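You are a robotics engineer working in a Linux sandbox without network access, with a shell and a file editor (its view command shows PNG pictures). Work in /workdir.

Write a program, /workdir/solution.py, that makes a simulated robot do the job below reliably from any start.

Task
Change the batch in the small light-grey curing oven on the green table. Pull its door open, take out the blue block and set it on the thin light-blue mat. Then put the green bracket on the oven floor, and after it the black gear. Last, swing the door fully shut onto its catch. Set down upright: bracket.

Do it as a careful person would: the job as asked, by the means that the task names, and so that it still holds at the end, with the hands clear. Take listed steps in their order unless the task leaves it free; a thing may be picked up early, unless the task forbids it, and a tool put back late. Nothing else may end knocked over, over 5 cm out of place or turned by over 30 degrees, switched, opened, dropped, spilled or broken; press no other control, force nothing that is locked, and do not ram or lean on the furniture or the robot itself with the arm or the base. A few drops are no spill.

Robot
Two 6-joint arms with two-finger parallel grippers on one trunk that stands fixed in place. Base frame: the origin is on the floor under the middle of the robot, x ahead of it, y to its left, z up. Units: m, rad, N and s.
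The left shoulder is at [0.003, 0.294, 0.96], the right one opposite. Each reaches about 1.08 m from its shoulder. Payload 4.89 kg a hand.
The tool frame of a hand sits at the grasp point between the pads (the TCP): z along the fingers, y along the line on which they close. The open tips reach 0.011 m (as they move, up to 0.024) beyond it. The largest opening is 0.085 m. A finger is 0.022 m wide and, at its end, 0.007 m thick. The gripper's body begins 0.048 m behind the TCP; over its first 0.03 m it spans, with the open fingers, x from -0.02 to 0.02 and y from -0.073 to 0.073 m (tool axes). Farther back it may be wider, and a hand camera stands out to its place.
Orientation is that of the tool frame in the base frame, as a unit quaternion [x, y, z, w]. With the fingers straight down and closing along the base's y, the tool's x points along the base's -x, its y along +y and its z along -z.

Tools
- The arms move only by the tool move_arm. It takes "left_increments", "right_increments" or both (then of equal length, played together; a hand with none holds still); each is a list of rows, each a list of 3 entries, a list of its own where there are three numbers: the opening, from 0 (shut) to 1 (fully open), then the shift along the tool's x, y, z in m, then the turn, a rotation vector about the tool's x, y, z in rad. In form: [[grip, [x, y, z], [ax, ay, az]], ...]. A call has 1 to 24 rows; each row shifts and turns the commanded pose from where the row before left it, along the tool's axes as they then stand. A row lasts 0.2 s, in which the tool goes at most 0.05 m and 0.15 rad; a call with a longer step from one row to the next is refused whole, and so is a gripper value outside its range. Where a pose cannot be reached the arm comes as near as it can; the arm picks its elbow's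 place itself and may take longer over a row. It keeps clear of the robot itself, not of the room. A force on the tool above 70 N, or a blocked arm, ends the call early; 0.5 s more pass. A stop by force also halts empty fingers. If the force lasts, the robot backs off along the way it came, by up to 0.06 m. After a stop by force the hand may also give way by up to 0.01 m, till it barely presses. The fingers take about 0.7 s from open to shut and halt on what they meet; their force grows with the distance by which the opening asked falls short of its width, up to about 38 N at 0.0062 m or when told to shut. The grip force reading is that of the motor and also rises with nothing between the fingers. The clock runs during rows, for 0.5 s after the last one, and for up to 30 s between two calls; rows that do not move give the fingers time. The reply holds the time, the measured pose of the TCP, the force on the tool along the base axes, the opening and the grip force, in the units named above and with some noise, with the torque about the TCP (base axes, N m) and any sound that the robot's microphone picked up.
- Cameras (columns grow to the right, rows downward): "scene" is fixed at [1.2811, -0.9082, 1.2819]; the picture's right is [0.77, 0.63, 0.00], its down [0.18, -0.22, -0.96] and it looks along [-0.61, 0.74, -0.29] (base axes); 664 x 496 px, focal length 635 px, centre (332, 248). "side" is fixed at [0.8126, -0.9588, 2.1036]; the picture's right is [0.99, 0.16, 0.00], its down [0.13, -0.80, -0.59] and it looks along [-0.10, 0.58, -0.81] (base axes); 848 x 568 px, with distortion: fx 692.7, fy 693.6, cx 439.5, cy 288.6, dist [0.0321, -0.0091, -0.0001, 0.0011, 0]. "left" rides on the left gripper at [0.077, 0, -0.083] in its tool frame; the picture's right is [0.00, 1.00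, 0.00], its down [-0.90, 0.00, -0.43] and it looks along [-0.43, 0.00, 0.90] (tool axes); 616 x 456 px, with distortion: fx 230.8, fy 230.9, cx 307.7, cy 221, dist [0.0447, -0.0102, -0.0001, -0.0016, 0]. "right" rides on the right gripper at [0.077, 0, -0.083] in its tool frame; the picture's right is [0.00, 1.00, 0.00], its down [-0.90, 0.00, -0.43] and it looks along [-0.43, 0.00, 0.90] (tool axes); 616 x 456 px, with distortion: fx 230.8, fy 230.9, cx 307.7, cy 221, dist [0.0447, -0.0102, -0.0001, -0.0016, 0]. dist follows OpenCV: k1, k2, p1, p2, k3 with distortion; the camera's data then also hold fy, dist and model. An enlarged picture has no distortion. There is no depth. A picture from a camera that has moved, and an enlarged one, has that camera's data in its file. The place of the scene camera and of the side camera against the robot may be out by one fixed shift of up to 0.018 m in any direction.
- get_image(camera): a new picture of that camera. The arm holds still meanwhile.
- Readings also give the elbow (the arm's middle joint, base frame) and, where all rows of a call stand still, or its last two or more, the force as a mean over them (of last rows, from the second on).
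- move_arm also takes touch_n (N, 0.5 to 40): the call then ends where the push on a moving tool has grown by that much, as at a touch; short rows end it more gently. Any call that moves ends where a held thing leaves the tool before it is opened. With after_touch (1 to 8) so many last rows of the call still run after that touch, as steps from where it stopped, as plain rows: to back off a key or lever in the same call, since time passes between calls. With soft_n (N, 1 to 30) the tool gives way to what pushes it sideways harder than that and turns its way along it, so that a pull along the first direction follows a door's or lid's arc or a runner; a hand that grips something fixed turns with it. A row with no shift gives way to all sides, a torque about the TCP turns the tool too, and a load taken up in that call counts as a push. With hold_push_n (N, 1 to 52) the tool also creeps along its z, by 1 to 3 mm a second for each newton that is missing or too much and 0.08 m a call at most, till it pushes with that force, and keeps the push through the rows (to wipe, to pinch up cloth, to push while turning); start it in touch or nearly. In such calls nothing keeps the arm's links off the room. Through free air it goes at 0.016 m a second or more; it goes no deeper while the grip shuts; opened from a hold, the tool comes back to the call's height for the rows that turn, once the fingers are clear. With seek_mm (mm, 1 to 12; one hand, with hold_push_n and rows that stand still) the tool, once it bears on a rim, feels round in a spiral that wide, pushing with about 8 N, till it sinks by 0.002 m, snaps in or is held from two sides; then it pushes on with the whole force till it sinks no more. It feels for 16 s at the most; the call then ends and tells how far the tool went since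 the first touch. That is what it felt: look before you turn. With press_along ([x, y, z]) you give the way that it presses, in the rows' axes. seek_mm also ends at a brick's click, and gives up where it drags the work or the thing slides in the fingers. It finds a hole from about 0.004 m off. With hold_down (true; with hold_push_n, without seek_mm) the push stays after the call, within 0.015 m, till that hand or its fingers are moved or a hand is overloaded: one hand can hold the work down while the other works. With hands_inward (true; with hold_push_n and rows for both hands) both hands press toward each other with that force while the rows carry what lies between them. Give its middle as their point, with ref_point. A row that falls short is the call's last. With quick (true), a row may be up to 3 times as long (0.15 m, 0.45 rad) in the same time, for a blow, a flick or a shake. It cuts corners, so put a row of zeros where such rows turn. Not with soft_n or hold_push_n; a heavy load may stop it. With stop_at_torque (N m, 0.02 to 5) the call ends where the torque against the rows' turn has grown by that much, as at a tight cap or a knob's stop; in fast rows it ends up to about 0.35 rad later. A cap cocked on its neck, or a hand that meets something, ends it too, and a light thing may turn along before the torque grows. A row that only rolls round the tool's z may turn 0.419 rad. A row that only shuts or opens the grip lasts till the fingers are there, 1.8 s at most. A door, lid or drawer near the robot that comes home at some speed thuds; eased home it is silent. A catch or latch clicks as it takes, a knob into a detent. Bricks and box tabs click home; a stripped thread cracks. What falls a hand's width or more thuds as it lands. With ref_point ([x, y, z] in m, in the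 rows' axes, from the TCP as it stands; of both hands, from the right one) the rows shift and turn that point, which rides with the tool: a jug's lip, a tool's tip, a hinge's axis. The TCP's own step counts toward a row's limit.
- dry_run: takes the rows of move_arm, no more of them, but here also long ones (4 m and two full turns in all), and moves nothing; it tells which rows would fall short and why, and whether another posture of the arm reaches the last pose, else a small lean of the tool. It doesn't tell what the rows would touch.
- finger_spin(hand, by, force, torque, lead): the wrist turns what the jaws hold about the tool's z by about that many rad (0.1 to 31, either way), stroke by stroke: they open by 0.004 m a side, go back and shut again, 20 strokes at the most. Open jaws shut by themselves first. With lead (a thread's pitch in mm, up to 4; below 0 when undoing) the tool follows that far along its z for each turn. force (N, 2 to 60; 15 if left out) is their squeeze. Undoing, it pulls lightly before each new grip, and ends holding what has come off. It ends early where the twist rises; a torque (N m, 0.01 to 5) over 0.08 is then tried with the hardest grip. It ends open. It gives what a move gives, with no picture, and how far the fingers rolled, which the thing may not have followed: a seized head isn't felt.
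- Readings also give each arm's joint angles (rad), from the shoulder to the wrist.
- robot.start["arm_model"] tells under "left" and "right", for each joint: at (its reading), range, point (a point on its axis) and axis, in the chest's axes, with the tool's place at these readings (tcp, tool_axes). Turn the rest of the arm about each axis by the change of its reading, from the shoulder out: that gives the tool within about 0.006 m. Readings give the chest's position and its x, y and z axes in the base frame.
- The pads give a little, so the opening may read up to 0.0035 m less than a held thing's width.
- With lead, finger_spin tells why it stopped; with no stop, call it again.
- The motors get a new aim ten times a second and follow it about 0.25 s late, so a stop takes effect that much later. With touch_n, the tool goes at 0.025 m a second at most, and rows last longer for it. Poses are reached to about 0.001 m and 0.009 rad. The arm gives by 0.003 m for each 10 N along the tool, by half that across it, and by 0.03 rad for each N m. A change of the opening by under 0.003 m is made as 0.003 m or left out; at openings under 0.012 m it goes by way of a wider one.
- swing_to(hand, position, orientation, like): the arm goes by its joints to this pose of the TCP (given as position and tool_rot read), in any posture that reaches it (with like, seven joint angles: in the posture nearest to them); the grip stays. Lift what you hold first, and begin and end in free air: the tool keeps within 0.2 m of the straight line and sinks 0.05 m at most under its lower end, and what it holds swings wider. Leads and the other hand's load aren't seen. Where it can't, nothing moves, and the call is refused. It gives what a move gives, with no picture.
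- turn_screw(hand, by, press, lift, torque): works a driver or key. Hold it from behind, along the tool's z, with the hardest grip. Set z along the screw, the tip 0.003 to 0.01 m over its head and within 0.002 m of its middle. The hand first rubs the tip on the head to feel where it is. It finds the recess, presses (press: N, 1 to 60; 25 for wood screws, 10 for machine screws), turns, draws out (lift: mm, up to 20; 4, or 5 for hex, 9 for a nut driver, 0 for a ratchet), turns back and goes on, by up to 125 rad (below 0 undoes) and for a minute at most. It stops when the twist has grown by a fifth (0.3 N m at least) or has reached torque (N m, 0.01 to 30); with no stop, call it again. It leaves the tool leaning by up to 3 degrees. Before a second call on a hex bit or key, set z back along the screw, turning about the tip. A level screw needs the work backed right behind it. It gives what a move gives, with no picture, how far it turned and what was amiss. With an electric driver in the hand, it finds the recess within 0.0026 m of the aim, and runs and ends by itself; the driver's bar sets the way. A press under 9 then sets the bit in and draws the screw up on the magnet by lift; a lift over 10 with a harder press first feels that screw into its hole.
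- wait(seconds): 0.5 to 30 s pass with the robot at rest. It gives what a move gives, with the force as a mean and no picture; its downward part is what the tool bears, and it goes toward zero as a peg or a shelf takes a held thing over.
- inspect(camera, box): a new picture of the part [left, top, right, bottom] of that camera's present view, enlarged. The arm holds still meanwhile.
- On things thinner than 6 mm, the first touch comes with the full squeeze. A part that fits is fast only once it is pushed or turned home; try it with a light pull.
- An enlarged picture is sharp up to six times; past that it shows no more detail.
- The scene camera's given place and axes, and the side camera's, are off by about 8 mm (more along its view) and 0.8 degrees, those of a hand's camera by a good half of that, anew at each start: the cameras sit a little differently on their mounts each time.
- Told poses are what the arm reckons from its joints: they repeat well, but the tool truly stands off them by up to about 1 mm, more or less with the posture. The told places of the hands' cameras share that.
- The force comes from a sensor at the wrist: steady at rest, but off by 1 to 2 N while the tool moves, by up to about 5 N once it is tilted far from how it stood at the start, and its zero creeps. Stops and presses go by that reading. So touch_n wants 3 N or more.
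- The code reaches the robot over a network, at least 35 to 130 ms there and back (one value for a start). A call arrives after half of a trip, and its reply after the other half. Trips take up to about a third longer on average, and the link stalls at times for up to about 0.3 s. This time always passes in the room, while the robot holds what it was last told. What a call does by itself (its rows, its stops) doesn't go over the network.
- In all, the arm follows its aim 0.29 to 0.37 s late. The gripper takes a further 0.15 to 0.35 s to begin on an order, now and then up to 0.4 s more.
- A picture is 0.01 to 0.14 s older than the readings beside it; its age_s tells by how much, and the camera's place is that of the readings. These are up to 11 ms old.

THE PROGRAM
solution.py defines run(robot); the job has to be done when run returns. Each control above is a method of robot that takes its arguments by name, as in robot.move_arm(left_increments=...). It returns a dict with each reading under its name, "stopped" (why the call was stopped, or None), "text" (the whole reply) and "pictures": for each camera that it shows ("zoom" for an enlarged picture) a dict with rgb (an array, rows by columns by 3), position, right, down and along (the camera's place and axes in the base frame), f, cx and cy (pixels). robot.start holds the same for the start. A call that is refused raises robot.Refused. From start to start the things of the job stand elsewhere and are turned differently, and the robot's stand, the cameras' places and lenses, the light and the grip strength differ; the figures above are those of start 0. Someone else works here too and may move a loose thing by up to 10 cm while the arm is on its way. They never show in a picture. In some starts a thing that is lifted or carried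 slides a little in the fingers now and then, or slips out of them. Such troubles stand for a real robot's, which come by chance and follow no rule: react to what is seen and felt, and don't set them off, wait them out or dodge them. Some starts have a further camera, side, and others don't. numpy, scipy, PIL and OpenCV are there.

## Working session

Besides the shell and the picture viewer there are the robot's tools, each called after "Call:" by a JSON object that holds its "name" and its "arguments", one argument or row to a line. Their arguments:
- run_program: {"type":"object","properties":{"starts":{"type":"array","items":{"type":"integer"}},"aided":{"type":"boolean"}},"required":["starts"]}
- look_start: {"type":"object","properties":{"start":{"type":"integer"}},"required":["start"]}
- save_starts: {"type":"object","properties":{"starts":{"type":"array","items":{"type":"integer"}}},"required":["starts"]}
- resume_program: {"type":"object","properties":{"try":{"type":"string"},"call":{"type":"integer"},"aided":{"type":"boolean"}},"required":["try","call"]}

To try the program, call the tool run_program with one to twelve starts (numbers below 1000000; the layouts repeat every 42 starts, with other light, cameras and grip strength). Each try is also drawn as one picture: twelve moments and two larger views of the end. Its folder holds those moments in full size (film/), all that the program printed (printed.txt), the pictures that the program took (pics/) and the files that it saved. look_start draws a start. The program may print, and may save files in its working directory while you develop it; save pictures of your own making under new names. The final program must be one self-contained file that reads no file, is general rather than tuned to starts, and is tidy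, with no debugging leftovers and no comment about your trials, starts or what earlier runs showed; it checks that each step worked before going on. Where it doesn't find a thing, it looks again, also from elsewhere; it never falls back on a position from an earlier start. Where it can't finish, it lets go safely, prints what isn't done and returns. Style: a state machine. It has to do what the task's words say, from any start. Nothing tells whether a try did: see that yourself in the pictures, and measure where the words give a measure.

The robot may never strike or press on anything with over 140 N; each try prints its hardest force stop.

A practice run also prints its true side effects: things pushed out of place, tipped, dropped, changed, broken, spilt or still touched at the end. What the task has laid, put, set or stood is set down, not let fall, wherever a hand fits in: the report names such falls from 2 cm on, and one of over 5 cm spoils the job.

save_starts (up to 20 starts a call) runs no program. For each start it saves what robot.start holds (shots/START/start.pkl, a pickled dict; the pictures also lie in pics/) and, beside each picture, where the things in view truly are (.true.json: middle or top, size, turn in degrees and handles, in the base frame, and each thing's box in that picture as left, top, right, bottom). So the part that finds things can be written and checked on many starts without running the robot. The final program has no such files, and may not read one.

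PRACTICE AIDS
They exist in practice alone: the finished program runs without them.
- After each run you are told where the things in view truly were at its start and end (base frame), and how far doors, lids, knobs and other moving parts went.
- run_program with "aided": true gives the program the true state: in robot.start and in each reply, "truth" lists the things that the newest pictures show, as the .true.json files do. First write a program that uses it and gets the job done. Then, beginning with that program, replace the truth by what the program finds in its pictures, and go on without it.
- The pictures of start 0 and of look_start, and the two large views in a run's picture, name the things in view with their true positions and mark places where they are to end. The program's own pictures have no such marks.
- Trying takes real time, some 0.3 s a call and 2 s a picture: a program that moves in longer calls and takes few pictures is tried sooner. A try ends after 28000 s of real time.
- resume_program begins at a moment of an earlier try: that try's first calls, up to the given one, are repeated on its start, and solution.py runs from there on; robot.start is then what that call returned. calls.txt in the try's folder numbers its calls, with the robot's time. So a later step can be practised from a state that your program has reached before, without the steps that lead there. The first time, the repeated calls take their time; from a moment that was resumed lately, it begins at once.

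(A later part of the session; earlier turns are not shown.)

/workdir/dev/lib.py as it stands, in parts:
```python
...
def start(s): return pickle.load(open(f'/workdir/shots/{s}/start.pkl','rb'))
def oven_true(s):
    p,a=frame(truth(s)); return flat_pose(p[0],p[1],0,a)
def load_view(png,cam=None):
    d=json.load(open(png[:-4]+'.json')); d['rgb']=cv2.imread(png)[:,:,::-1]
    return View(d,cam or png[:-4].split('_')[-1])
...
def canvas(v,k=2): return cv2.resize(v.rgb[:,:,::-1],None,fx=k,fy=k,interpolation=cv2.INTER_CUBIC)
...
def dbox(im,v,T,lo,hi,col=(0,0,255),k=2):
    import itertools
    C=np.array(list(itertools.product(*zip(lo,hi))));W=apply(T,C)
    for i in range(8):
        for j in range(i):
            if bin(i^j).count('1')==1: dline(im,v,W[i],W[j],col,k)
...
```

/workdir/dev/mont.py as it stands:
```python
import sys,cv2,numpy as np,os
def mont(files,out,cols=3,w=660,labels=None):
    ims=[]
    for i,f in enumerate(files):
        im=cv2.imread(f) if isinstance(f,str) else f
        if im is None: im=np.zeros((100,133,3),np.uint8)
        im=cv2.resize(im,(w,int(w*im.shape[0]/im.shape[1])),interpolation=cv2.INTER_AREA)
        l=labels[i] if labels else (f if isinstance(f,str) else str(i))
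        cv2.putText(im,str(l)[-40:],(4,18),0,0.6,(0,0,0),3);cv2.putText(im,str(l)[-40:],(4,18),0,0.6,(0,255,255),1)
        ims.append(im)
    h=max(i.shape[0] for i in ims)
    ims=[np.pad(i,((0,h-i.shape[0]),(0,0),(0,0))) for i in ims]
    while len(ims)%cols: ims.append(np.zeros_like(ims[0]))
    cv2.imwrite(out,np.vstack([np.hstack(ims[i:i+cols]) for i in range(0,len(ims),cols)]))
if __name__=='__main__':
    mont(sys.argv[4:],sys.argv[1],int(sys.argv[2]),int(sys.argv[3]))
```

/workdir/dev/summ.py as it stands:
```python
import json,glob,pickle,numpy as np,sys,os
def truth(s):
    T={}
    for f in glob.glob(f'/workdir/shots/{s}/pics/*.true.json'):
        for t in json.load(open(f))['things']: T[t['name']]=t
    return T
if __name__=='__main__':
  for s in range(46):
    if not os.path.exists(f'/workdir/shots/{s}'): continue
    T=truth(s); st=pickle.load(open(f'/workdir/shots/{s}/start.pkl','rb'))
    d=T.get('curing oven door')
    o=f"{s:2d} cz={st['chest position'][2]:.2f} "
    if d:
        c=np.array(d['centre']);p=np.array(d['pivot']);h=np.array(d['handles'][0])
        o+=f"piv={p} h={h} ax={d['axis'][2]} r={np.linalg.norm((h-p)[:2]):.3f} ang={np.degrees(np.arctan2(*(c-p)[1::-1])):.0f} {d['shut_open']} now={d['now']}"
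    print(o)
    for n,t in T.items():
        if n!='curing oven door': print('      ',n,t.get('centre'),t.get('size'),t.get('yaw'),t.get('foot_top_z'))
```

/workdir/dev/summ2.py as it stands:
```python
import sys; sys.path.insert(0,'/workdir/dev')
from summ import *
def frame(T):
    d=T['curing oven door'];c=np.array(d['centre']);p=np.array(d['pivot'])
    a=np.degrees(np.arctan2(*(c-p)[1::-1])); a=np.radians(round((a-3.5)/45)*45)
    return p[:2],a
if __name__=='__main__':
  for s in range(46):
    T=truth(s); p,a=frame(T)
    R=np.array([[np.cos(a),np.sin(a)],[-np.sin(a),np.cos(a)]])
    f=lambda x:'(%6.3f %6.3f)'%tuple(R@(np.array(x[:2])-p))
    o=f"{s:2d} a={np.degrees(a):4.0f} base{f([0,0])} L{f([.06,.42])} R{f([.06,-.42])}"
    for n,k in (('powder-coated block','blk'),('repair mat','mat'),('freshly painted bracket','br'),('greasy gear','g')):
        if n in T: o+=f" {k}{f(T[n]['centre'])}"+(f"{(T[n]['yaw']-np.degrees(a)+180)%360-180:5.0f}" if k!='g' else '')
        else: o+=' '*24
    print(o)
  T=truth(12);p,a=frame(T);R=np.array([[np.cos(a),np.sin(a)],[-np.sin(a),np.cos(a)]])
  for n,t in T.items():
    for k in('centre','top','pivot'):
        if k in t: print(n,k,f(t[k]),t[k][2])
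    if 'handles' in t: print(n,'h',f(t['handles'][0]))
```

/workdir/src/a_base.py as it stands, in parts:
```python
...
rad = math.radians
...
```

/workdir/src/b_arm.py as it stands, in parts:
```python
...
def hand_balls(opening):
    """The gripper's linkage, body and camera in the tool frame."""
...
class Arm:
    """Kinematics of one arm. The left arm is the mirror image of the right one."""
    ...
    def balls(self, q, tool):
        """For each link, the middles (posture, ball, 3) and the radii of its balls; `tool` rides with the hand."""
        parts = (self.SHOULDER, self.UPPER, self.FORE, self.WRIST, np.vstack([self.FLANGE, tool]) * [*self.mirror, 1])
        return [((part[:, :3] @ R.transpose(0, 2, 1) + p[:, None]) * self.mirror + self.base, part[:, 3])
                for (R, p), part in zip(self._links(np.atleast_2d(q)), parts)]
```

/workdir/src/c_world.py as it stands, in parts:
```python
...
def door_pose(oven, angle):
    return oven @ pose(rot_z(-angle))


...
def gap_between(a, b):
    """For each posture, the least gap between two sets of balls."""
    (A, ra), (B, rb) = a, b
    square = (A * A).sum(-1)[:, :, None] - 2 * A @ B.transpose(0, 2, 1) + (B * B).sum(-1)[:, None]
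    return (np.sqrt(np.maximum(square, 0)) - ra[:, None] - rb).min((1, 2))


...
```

Call:
{"name": "run_program", "arguments": {
  "starts": [2],
  "aided": true
}}

```text
start 2: the program ran to its end; ended at 54 s after 51 calls; force stops 0; side effects: none; picture: runs/006_start2/film.png
truly, at the start (base frame, m): curing oven door middle [0.609, -0.002, 1.049], turned to 0.0 degrees (shut 0.0, open 105.0); powder-coated block middle [0.801, 0.176, 0.952], turned -94.0 degrees; repair mat middle [0.448, -0.109, 0.901], turned 135.0 degrees; freshly painted bracket middle [0.678, -0.369, 0.93], turned 17.0 degrees; greasy gear middle [0.849, -0.183, 0.922], turned 45.0 degrees; strap buckle middle [0.389, -0.147, 0.909], turned 143.0 degrees; curing oven dial middle [0.75, -0.142, 1.03], turned to -0.0 degrees (shut 0.0, open 270.0); wooden box corner middle [0.812, -0.289, 0.935], turned -45.0 degrees
truly, at the end (base frame, m): curing oven door middle [0.38, 0.004, 1.049], turned to 99.8 degrees (shut 0.0, open 105.0); powder-coated block middle [0.801, 0.176, 0.952], turned -94.0 degrees; repair mat middle [0.447, -0.111, 0.901], turned 134.0 degrees; freshly painted bracket middle [0.678, -0.369, 0.93], turned 17.0 degrees; floor of the curing oven top [0.721, 0.099, 0.94], turned -45.0 degrees; greasy gear middle [0.849, -0.183, 0.922], turned 45.0 degrees; strap buckle middle [0.387, -0.148, 0.909], turned 142.0 degrees; curing oven dial middle [0.75, -0.142, 1.03], turned to -0.0 degrees (shut 0.0, open 270.0); assembly table left top drawer middle [0.63, -0.191, 0.786], slid to 0.0 (shut 0.0, open 0.383)
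truly, parts that move: curing oven door turns from 0 (shut) to 105 (open) degrees: 0 at the start, 0 to 99.8 on the way, 99.8 at the end; curing oven dial turns from 0 (shut) to 270 (open) degrees: -0 at the start, -0 to -0 on the way, -0 at the end; assembly table left top drawer slides from 0 (shut) to 383 (open) mm: 0 at the start, 0 to 0 on the way, 0 at the end; glue gun trigger slides from 0 (shut) to 3 (open) mm: -0 at the start, -0 to -0 on the way, -0 at the end; glue gun switch turns from 0 (shut) to 50 (open) degrees: -0 at the start, -0 to -0 on the way, -0 at the end; assembly table left second drawer slides from 0 (shut) to 383 (open) mm: 0 at the start, 0 to 0 on the way, 0 at the end
0.496, 0.097, 0.93], 'now': 4.5, 'shut_open': [0.0, 105.0]}
  [25] t=25.9 r n=7  off=1.6mm/0.005 F=[ 2.1  9.2 -0.8] w=0.0111 gf=27.1  
{'name': 'curing oven door', 'centre': [0.531, -0.048, 1.049], 'handles': [[0.509, -0.16, 1.049]], 'moves': 'turns', 'axis': [0.0, 0.0, -1.0], 'pivot': [0.496, 0.097, 0.93], 'now': 35.1, 'shut_open': [0.0, 105.0]}
  [27] t=28.0 r n=7  off=2.3mm/0.009 F=[ 6.4  8.9 -0.2] w=0.0115 gf=27.3  
{'name': 'curing oven door', 'centre': [0.442, -0.042, 1.049], 'handles': [[0.36, -0.121, 1.049]], 'moves': 'turns', 'axis': [0.0, 0.0, -1.0], 'pivot': [0.496, 0.097, 0.93], 'now': 69.9, 'shut_open': [0.0, 105.0]}
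  [29] t=30.0 r n=6  off=1.3mm/0.008 F=[ 5.3  1.5 -0.3] w=0.0115 gf=26.8  
{'name': 'curing oven door', 'centre': [0.38, 0.004, 1.049], 'handles': [[0.269, -0.024, 1.049]], 'moves': 'turns', 'axis': [0.0, 0.0, -1.0], 'pivot': [0.496, 0.097, 0.93], 'now': 99.8, 'shut_open': [0.0, 105.0]}
  [31] t=31.9 r n=1  off=1.2mm/0.008 F=[ 0.3 -0.2 -0.3] w=0.0504 gf=0.0  
  [32] t=33.0 r n=3  off=49.7mm/0.002 F=[-0.2 -0.1 -0.1] w=0.0504 gf=0.1  
  [33] t=34.3 r n=1  off=49.6mm/0.002 F=[-0.1 -0.1 -0.2] w=0.0853 gf=0.1  
route 16 0.33713293075561523
  [34] t=40.1 r n=24  off=49.9mm/0.007 F=[0.9 0.  0.1] w=0.0853 gf=0.0  
  [35] t=42.8 r n=10  off=49.6mm/0.006 F=[ 0.6  0.1 -1.1] w=0.0853 gf=0.0  
look 38 0.16 -0.1 1.05 90 [[0.072 0.089 0.098]] [[0.12 0.21 2.38 3.73 0.95 2.88]]
route 2 0.002127408981323242
  [39] t=46.3 r n=3  off=46.2mm/0.017 F=[ 1.5 -0.2 -0.3] w=0.0853 gf=0.0 stopped in row 3 (right hand): the arm was blocked (forearm on something outside); the commanded pose is now the measured one ['the right forearm leant on something, up to 69 N', 'hardest press of base, trunk or arm so far: 68 N', 'stops so far: 1', 'stopped in row 3 (right hand): the arm was blocked (forearm on something outside); the commanded pose is now the measured one']
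look 42 0.12 -0.15 1.03 90 [[0.053 0.059 0.067]] [[0.1  0.32 2.56 4.19 0.9  2.97]]
route 2 0.0035562515258789062
  [43] t=49.8 r n=8  off=0.7mm/0.006 F=[ 0.8 -1.3 -1.3] w=0.0853 gf=0.1  ['hardest press of base, trunk or arm so far: 68 N', 'stops so far: 1']
look 46 0.26 -0.1 1.08 115 [[0.079 0.099 0.076]] [[-0.17  0.12  2.09  2.59  0.47  1.98]]
route 2 0.0030121803283691406
  [47] t=52.6 r n=5  off=0.9mm/0.005 F=[ 1.6  0.3 -0.8] w=0.0853 gf=0.0  ['hardest press of base, trunk or arm so far: 68 N', 'stops so far: 1']
look 50 0.16 -0.2 1.2 90 [[0.071 0.119 0.122]] [[-0.01 -0.46  2.16  2.39  0.99  2.56]]
```

```bash
cd /workdir; cut -c1-260 runs/006_start2/printed.txt | head -42; ls runs/006_start2/pics/*.png | xargs -n1 basename | tr '\n' ' '
```

```text
route 2 0.0049364566802978516
  [2] t=2.7 l n=10  off=0.9mm/0.006 F=[ 0.1  0.7 -0.5] w=0.0853 gf=0.1  
route 2 0.0022232532501220703
  [3] t=5.0 r n=8  off=0.8mm/0.003 F=[ 0.6 -0.8 -0.4] w=0.0853 gf=0.0  
look 6 0.2 -0.2 1.3 90 [[0.065 0.251 0.224]] [[ 0.08 -0.23  1.51  1.62  1.29 -0.66]]
route 2 0.0028998851776123047
  [7] t=8.4 r n=7  off=0.7mm/0.007 F=[ 0.5  0.  -0.3] w=0.0853 gf=0.0  
look 10 0.45 -0.15 1.12 130 [[0.073 0.17  0.149]] [[-0.31  0.32  1.35  1.49  0.89 -1.86]]
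route 2 0.0031807422637939453
  [11] t=11.9 r n=8  off=0.7mm/0.005 F=[ 1.9  0.1 -1. ] w=0.0853 gf=0.1  
  [12] t=13.4 r n=1  off=0.4mm/0.002 F=[ 1.6  0.1 -1. ] w=0.0500 gf=0.1  
  [14] t=16.9 r n=4 {'touch_n': 10} off=0.4mm/0.002 F=[ 1.2 -0.3 -0.9] w=0.0500 gf=0.1  
  [15] t=18.6 r n=1  off=1.3mm/0.002 F=[ 0.2  1.3 -0.5] w=0.0115 gf=26.8  
[-0.65  2.6  -0.25]
[[ 0.17  0.18  1.98  2.9   1.26 -0.32]
 [ 0.16  0.16  2.01  2.91  1.28 -0.31]
 [ 0.16  0.14  2.03  2.92  1.29 -0.29]
 [ 0.18 -0.01  2.21  2.97  1.42 -0.16]
 [ 0.32 -0.2   2.37  2.95  1.66  0.09]
 [ 0.62 -0.28  2.4   2.8   2.    0.48]
 [ 0.96 -0.21  2.27  2.42  2.29  1.06]
 [ 1.18 -0.02  1.99  1.93  2.35  1.64]]
  [19] t=20.9 r n=2  off=3.5mm/0.011 F=[ 6.4  7.7 -1.1] w=0.0115 gf=26.8  
{'name': 'curing oven door', 'centre': [0.608, -0.002, 1.049], 'handles': [[0.654, -0.107, 1.049]], 'moves': 'turns', 'axis': [0.0, 0.0, -1.0], 'pivot': [0.496, 0.097, 0.93], 'now': 0.3, 'shut_open': [0.0, 105.0]}
  [21] t=22.2 r n=3  off=1.6mm/0.004 F=[ 1.6  5.8 -1. ] w=0.0115 gf=26.9  
{'name': 'curing oven door', 'centre': [0.605, -0.006, 1.049], 'handles': [[0.646, -0.112, 1.049]], 'moves': 'turns', 'axis': [0.0, 0.0, -1.0], 'pivot': [0.496, 0.097, 0.93], 'now': 2.3, 'shut_open': [0.0, 105.0]}
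  [23] t=23.8 r n=4  off=1.0mm/0.006 F=[-0.3  3.9 -0.6] w=0.0115 gf=26.8  
{'name': 'curing oven door', 'centre': [0.601, -0.01, 1.049], 'handles': [[0.638, -0.118, 1.049]], 'moves': 'turns', 'axis': [0.0, 0.0, -1.0], 'pivot': [0.496, 0.097, 0.93], 'now': 4.5, 'shut_open': [0.0, 105.0]}
  [25] t=25.9 r n=7  off=1.6mm/0.005 F=[ 2.1  9.2 -0.8] w=0.0111 gf=27.1  
{'name': 'curing oven door', 'centre': [0.531, -0.048, 1.049], 'handles': [[0.509, -0.16, 1.049]], 'moves': 'turns', 'axis': [0.0, 0.0, -1.0], 'pivot': [0.496, 0.097, 0.93], 'now': 35.1, 'shut_open': [0.0, 105.0]}
  [27] t=28.0 r n=7  off=2.3mm/0.009 F=[ 6.4  8.9 -0.2] w=0.0115 gf=27.3  
{'name': 'curing oven door', 'centre': [0.442, -0.042, 1.049], 'handles': [[0.36, -0.121, 1.049]], 'moves': 'turns', 'axis': [0.0, 0.0, -1.0], 'pivot': [0.496, 0.097, 0.93], 'now': 69.9, 'shut_open': [0.0, 105.0]}
  [29] t=30.0 r n=6  off=1.3mm/0.008 F=[ 5.3  1.5 -0.3] w=0.0115 gf=26.8  
{'name': 'curing oven door', 'centre': [0.38, 0.004, 1.049], 'handles': [[0.269, -0.024, 1.049]], 'moves': 'turns', 'axis': [0.0, 0.0, -1.0], 'pivot': [0.496, 0.097, 0.93], 'now': 99.8, 'shut_open': [0.0, 105.0]}
  [31] t=31.9 r n=1  off=1.2mm/0.008 F=[ 0.3 -0.2 -0.3] w=0.0504 gf=0.0  
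  [32] t=33.0 r n=3  off=49.7mm/0.002 F=[-0.2 -0.1 -0.1] w=0.0504 gf=0.1  
  [33] t=34.3 r n=1  off=49.6mm/0.002 F=[-0.1 -0.1 -0.2] w=0.0853 gf=0.1  
route 16 0.33713293075561523
  [34] t=40.1 r n=24  off=49.9mm/0.007 F=[0.9 0.  0.1] w=0.0853 gf=0.0  
  [35] t=42.8 r n=10  off=49.6mm/0.006 F=[ 0.6  0.1 -1.1] w=0.0853 gf=0.0  
look 38 0.16 -0.1 1.05 90 [[0.072 0.089 0.098]] [[0.12 0.21 2.38 3.73 0.95 2.88]]
route 2 0.002127408981323242
000_left.png 000_right.png 000_scene.png 000_side.png 005_right.png 006_zoom.png 009_right.png 010_zoom.png 014_zoom.png 019_right.png 020_scene.png 022_scene.png 024_scene.png 026_scene.png 028_scene.png 030_scene.png 032_scene.png 040_right.png 041_zoom.png 045_right.png 046_zoom.png 049_right.png 050_zoom.png 054_right.png 055_zoom.png 056_scene.png 057_zoom.png 
```

View /workdir/runs/006_start2/film.png

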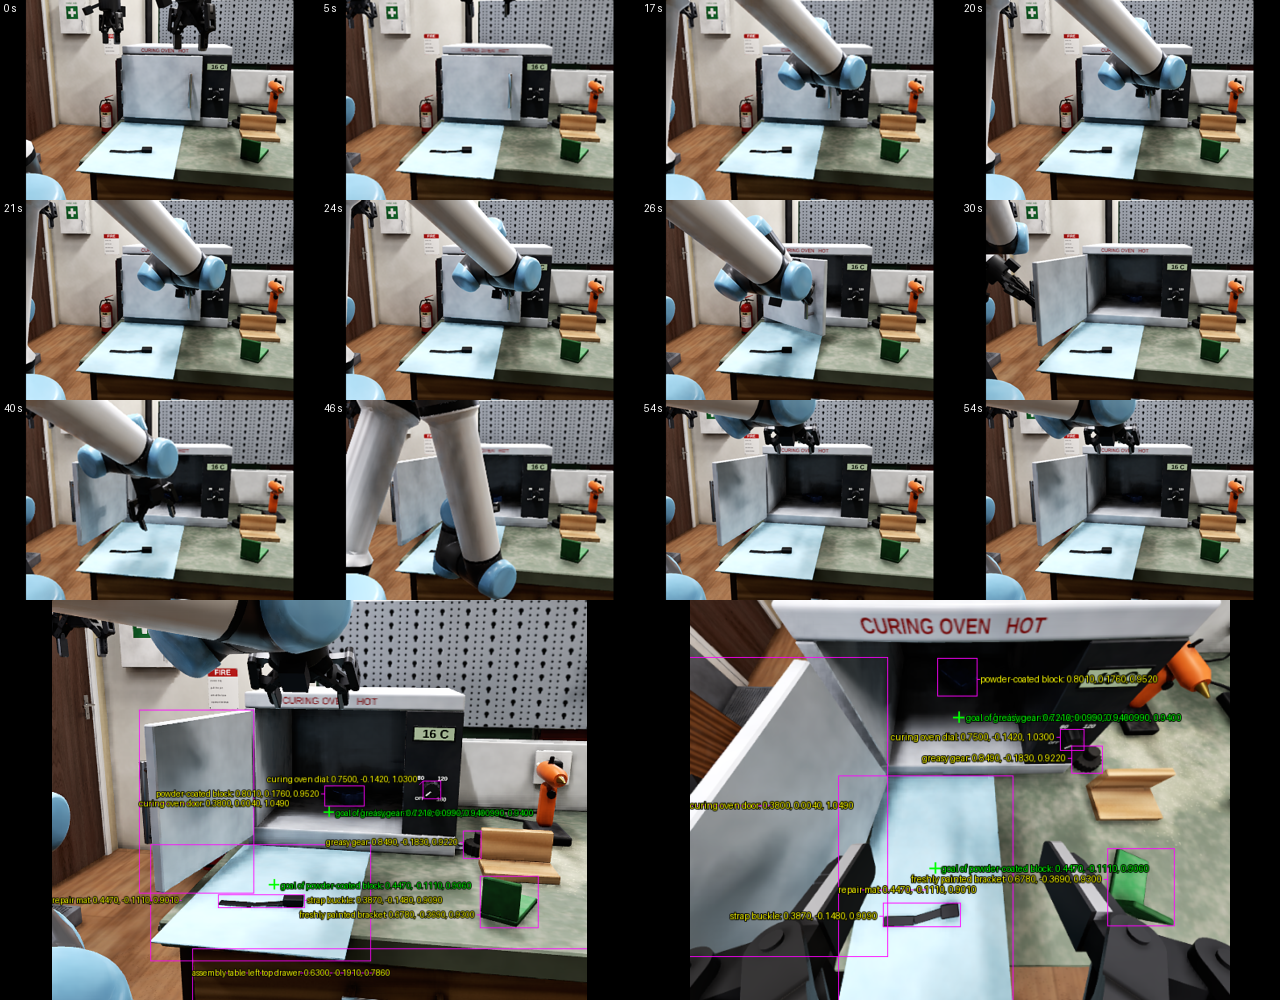

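```bash
cd /workdir; P=runs/006_start2/pics; python3 dev/mont.py dev/m1.png 3 616 $P/{005_right,009_right,014_zoom,019_right,040_right,041_zoom,049_right,050_zoom,057_zoom}.png; cat runs/006_start2/calls.txt | sed -n 28,36p; cat > solution.py <<'E'
def run(robot):
    print(robot.start['text'])
    r=robot.dry_run(right_increments=[[0.6,[0,0,-0.0233],[0,0,0]]]*3); print(r['text'])
    r=robot.move_arm(right_increments=[[0.6,[0,0,-0.0233],[0,0,0]]]*3); print(r['text']); print([k for k in r if k!='truth'])
E
```

```text
28 30.0 s move_arm
29 30.0 s get_image
30 31.9 s move_arm
31 33.0 s move_arm
32 34.3 s move_arm
33 40.1 s move_arm
34 42.8 s move_arm
35 43.9 s wait
36 44.0 s get_image
```

View /workdir/dev/m1.png

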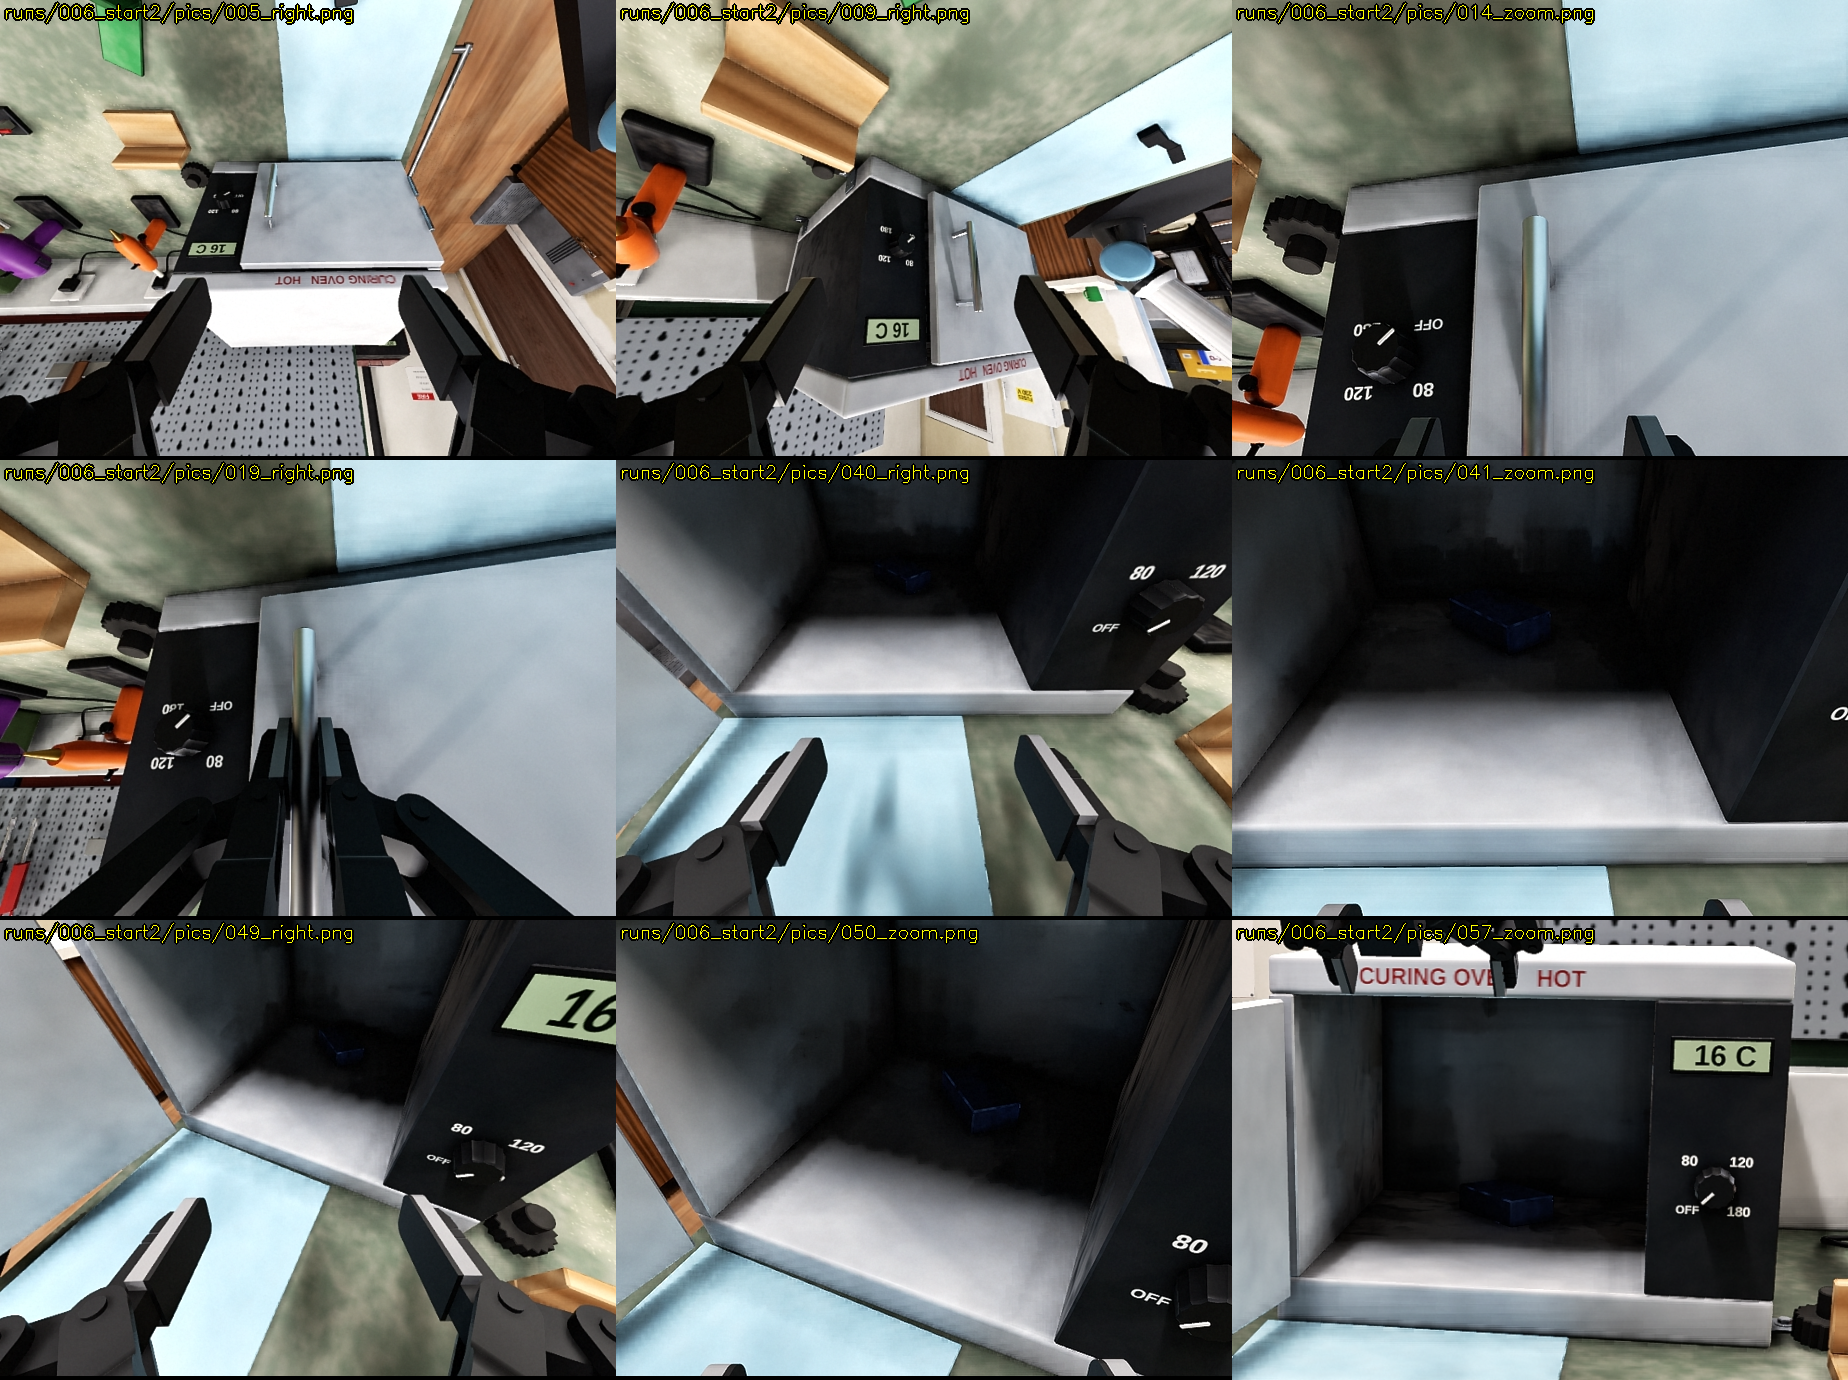

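Call:
{"name": "resume_program", "arguments": {
  "try": "runs/006_start2",
  "call": 30
}}

```text
start 2: the program ran to its end; ended at 33 s after 2 calls; force stops 0; side effects: none; picture: runs/007_start2/film.png
truly, at the start (base frame, m): curing oven door middle [0.609, -0.002, 1.049], turned to 0.0 degrees (shut 0.0, open 105.0); powder-coated block middle [0.801, 0.176, 0.952], turned -94.0 degrees; repair mat middle [0.448, -0.109, 0.901], turned 135.0 degrees; freshly painted bracket middle [0.678, -0.369, 0.93], turned 17.0 degrees; greasy gear middle [0.849, -0.183, 0.922], turned 45.0 degrees; strap buckle middle [0.389, -0.147, 0.909], turned 143.0 degrees; curing oven dial middle [0.75, -0.142, 1.03], turned to -0.0 degrees (shut 0.0, open 270.0); wooden box corner middle [0.812, -0.289, 0.935], turned -45.0 degrees
truly, at the end (base frame, m): curing oven door middle [0.38, 0.004, 1.049], turned to 99.8 degrees (shut 0.0, open 105.0); powder-coated block middle [0.801, 0.176, 0.952], turned -94.0 degrees; repair mat middle [0.448, -0.109, 0.901], turned 135.0 degrees; freshly painted bracket middle [0.678, -0.369, 0.93], turned 17.0 degrees; floor of the curing oven top [0.721, 0.099, 0.94], turned -45.0 degrees; greasy gear middle [0.849, -0.183, 0.922], turned 45.0 degrees; strap buckle middle [0.389, -0.147, 0.909], turned 143.0 degrees
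truly, parts that move: curing oven door turns from 0 (shut) to 105 (open) degrees: 0 at the start, 0 to 99.8 on the way, 99.8 at the end; curing oven dial turns from 0 (shut) to 270 (open) degrees: -0 at the start, -0 to -0 on the way, -0 at the end; assembly table left top drawer slides from 0 (shut) to 383 (open) mm: 0 at the start, 0 to 0 on the way, 0 at the end; glue gun trigger slides from 0 (shut) to 3 (open) mm: -0 at the start, -0 to -0 on the way, -0 at the end; glue gun switch turns from 0 (shut) to 50 (open) degrees: -0 at the start, -0 to -0 on the way, -0 at the end; assembly table left second drawer slides from 0 (shut) to 383 (open) mm: 0 at the start, 0 to 0 on the way, 0 at the end
49]
left_tool_rot: [-0.343, 0.939, -0.001, 0.0]
left_ft_force: [-0.3, 0.3, -0.1]
left_mean force: [-0.23, 0.48, -0.06]
left_wrist_torque: [-0.05, -0.04, -0.05]
left_grip_width: 0.0853
left_grasp_force: 0.0
left_joint angles: [-0.702, -0.55, 0.0, 1.6, 1.049, 1.569, -0.002]
left_elbow: [-0.1052, 0.2709, 1.3222]
right_position: [0.2633, -0.0213, 1.0546]
right_tool_rot: [0.202, 0.901, -0.081, 0.376]
right_ft_force: [0.0, -0.4, -0.1]
right_mean force: [0.26, -0.17, -0.3]
right_wrist_torque: [0.04, -0.08, 0.06]
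right_grip_width: 0.0504
right_grasp_force: 0.0
right_joint angles: [1.183, -0.014, 0.0, 1.991, 1.932, 2.358, 1.642]
right_elbow: [0.0509, -0.423, 1.385]
right joints allow a turn about the tool's z of: [1.396, -4.712]
chest position: [-0.0001, -0.0, 0.96]
chest axes: [[1.0, 0.0, 0.0], [0.0, 1.0, 0.0], [0.0, 0.0, 1.0]]
right hand would fall short: row 2, 3 (row 2: the arm would meet the other arm; short by 0.023 m and 0.0 rad; no clear posture reaches the last pose from here; it does with the tool turned by [0.105, 0.244, 0.0] rad about the base axes)
clock: 33.1
left_position: [0.3127, 0.4572, 1.2749]
left_tool_rot: [-0.342, 0.94, -0.001, -0.001]
left_ft_force: [-0.6, 0.6, 0.3]
left_wrist_torque: [-0.09, -0.08, -0.05]
left_grip_width: 0.0853
left_grasp_force: 0.1
left_joint angles: [-0.702, -0.55, 0.0, 1.6, 1.049, 1.569, -0.002]
left_elbow: [-0.1052, 0.2709, 1.3222]
right_position: [0.2492, -0.0161, 1.0689]
right_tool_rot: [0.2, 0.902, -0.084, 0.374]
right_ft_force: [0.3, 0.0, 0.4]
right_wrist_torque: [0.0, 0.0, 0.0]
right_grip_width: 0.0504
right_grasp_force: 0.0
right_joint angles: [1.216, -0.019, 0.0, 1.946, 1.841, 2.354, 1.686]
right_elbow: [0.0512, -0.4248, 1.3851]
right hand out of reach, approached as far as the arm can: row 2 (row 2: the arm would meet the other arm; short by 0.023 m and 0.0 rad)
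right joints allow a turn about the tool's z of: [1.222, -4.712]
chest position: [-0.0001, -0.0001, 0.96]
chest axes: [[1.0, 0.0, 0.0], [0.0, 1.0, 0.0001], [0.0, -0.0001, 1.0]]
['stopped', 'text', 'clock', 'left_position', 'left_tool_rot', 'left_ft_force', 'left_wrist_torque', 'left_grip_width', 'left_grasp_force', 'left_joint angles', 'left_elbow', 'right_position', 'right_tool_rot', 'right_ft_force', 'right_wrist_torque', 'right_grip_width', 'right_grasp_force', 'right_joint angles', 'right_elbow', 'right hand out of reach, approached as far as the arm can', "right joints allow a turn about the tool's z of", 'chest position', 'chest axes', 'pictures']
```

```bash
cd /workdir; cat > dev/t2.py <<'E'
from lib import *
P='runs/006_start2/pics/'
ims=[]
for n in('040_right','041_zoom','050_zoom','057_zoom'):
    im=cv2.imread(P+n+'.png'); ims.append((255*(im/255.)**0.35).astype(np.uint8))
mont(ims,'dev/m1.png',2,900)
im=cv2.imread(P+'041_zoom.png')[:,:,::-1]
print(im[140:195:6,200:330:13].reshape(10,-1))
E
python3 dev/t2.py
```

```text
[[ 4  4  4  3  2  4  0  0  7  2  3  8  3  5 13  3  3  6  2  2  6  2  2  4
   3  2  2  3  3  3]
 [13 12 12  8  7  6  0  2 10  3  4 14  3  4 11  5  8 18  2  5 14  2  3  9
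   4  7 10  3  4  4]
 [13 13 14  8  7  7  2  4 11  5  7 12  3  6 15  5  6 17  6  7 18  3  4 12
   5  5 10 14 18 33]
 [19 18 18 11 12 12  2  2  9  2  4 10  2  4 10  4  6 19  2  5 14  2  4 10
   6 12 31  2  6 16]
 [15 15 15 11 11 12  1  3  4  2  4  8  3  5  9  3  4 12  2  3 15  7 12 29
   6 11 27  4  6 16]
 [15 16 16 11 12 14  4  4  6  3  3  6  2  2  5  2  3  7  5  9 24  4 10 26
   6 12 29  3  5 14]
 [16 16 17 14 13 15 11 11 12  2  2  4  3  3  6  4  4  7  1  5 19  6 11 26
   4  8 23  2  2  8]
 [17 18 18 17 17 19 12 13 16  9 10 12  3  4  6  1  1  4  1  5 19  5 10 24
   3  4 11  4  4  4]
 [18 20 19 20 21 23 14 15 17 11 12 14 10 11 13  0  0  0  2  4 13  3  5 11
   2  3  3 10  9 11]
 [19 18 19 20 19 21 16 17 19 14 15 18 13 14 18  8  9 12  0  0  2  6  6  7
  10 10 11 10 10 11]]
```

View /workdir/dev/m1.png

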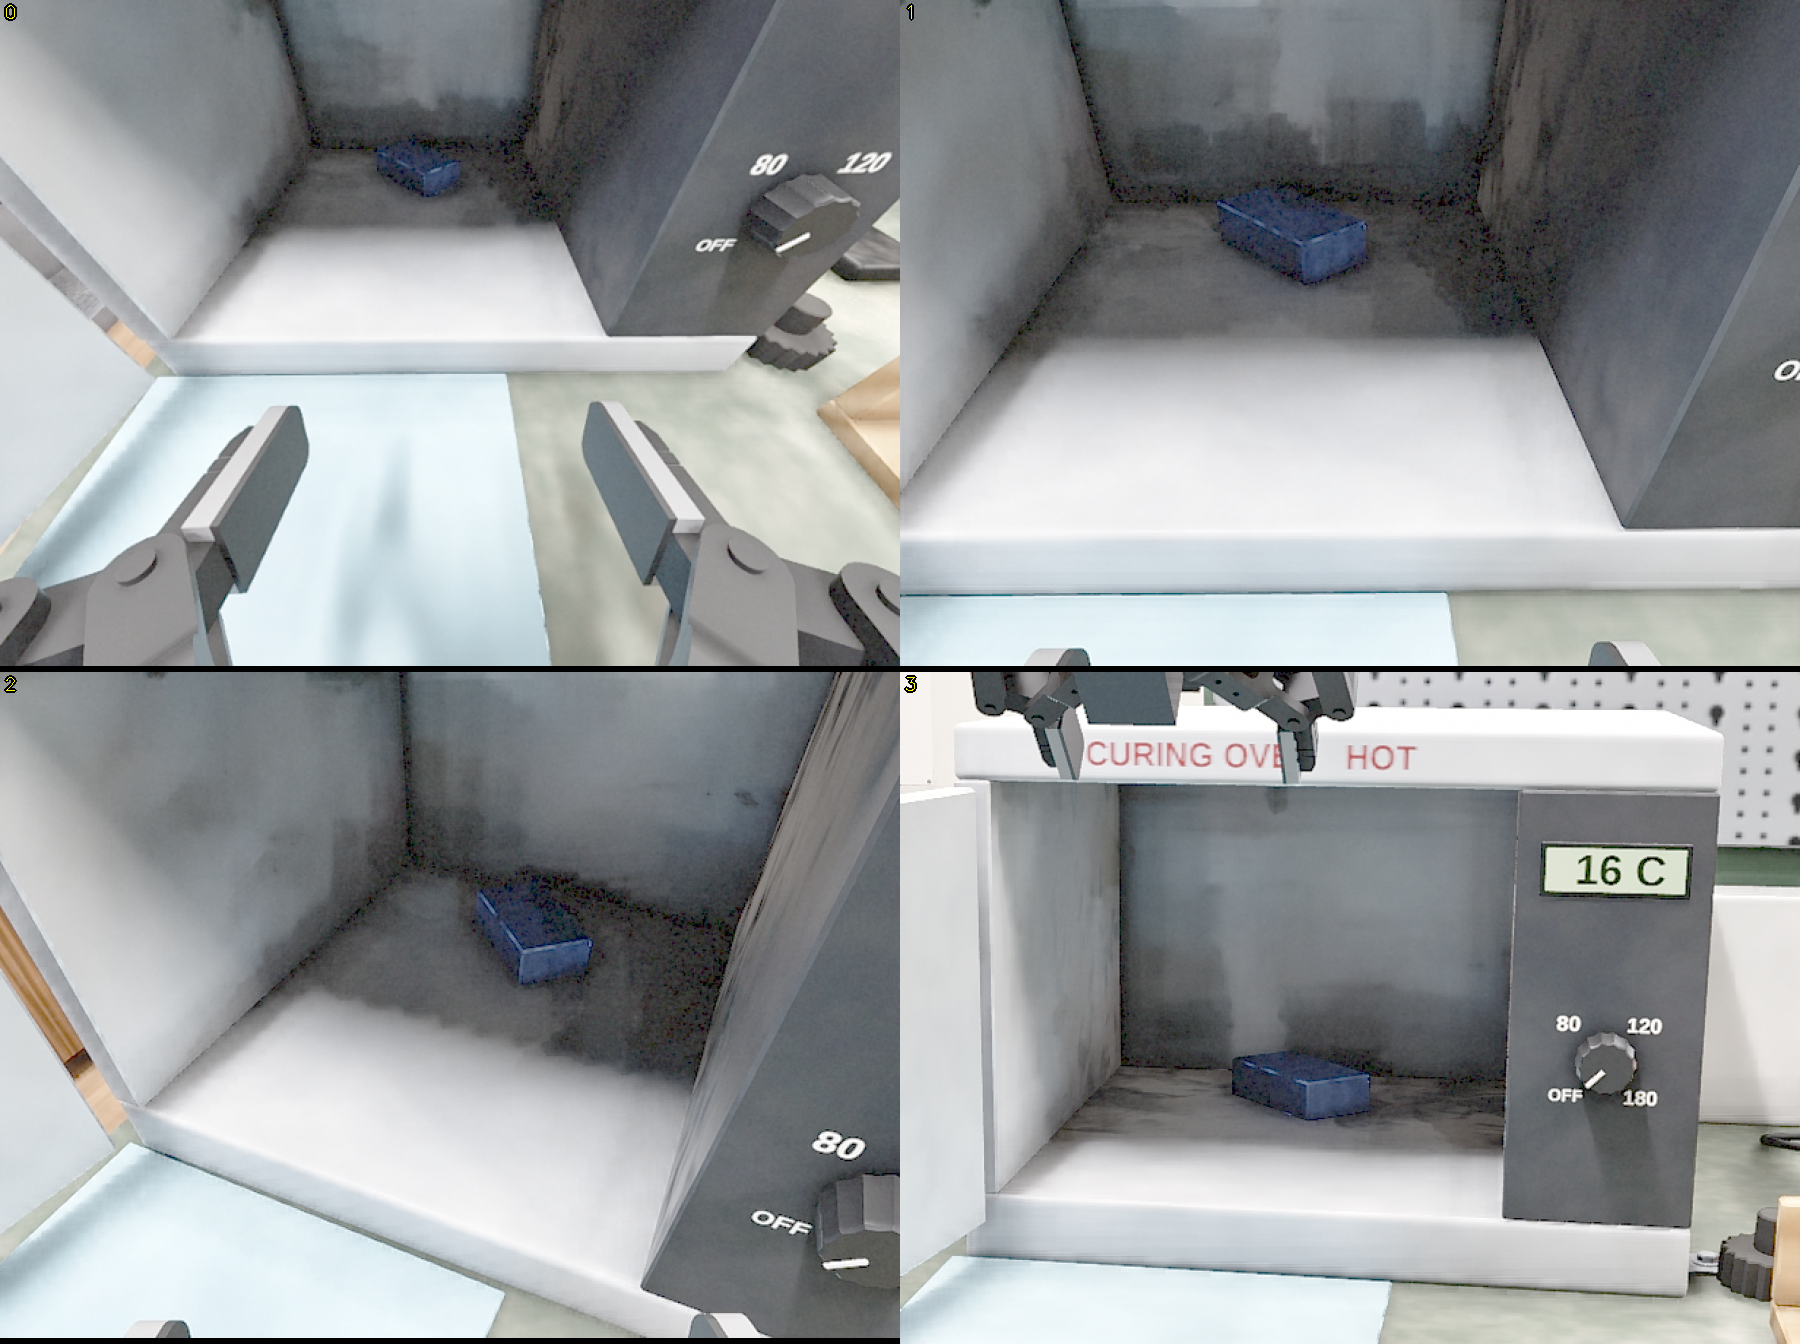

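```bash
cd /workdir; cat > dev/t3.py <<'E'
from lib import *
st=start(2);R=Arm('right',st);L=Arm('left',st)
qr=np.array([1.216, -0.019, 1.946, 1.841, 2.354, 1.686]);ql=np.array([-0.702, -0.55, 1.6, 1.049, 1.569, -0.002])
print(np.array([[gap_between(a,b)[0] for a in R.balls(qr,hand_balls(.05))] for b in L.balls(ql,hand_balls(.085))]).round(3))
P='runs/006_start2/pics/';O=oven_true(2)
ims=[]
for n,ang in(('006_zoom',0),('010_zoom',0),('040_right',99.8),('054_right',99.8)):
    v=load_view(P+n+'.png'); v.rgb=(255*(v.rgb/255.)**0.55).astype(np.uint8); im=canvas(v)
    dbox(im,v,O,(0.002,0.02,.94),(.398,.38,1.17))
    dbox(im,v,O,(0.002,0.02,.90),(.398,.38,1.205))
    dbox(im,v,O,(0.018,0.02,.94),(.298,.36,1.17),(0,255,0))
    dbox(im,v,door_pose(O,rad(ang)),(0,0,.93),(.303,.018,1.168),(255,0,0))
    dbox(im,v,O,(.313,.017,1.115),(.385,.0171,1.14),(255,0,255))
    ims.append(im)
mont(ims,'dev/m1.png',2,1000)
E
python3 dev/t3.py
```

```text
[[0.583 0.597 0.35  0.292 0.202]
 [0.514 0.413 0.132 0.07  0.034]
 [0.678 0.578 0.316 0.249 0.21 ]
 [0.862 0.711 0.428 0.374 0.34 ]
 [0.84  0.76  0.425 0.361 0.329]]
```

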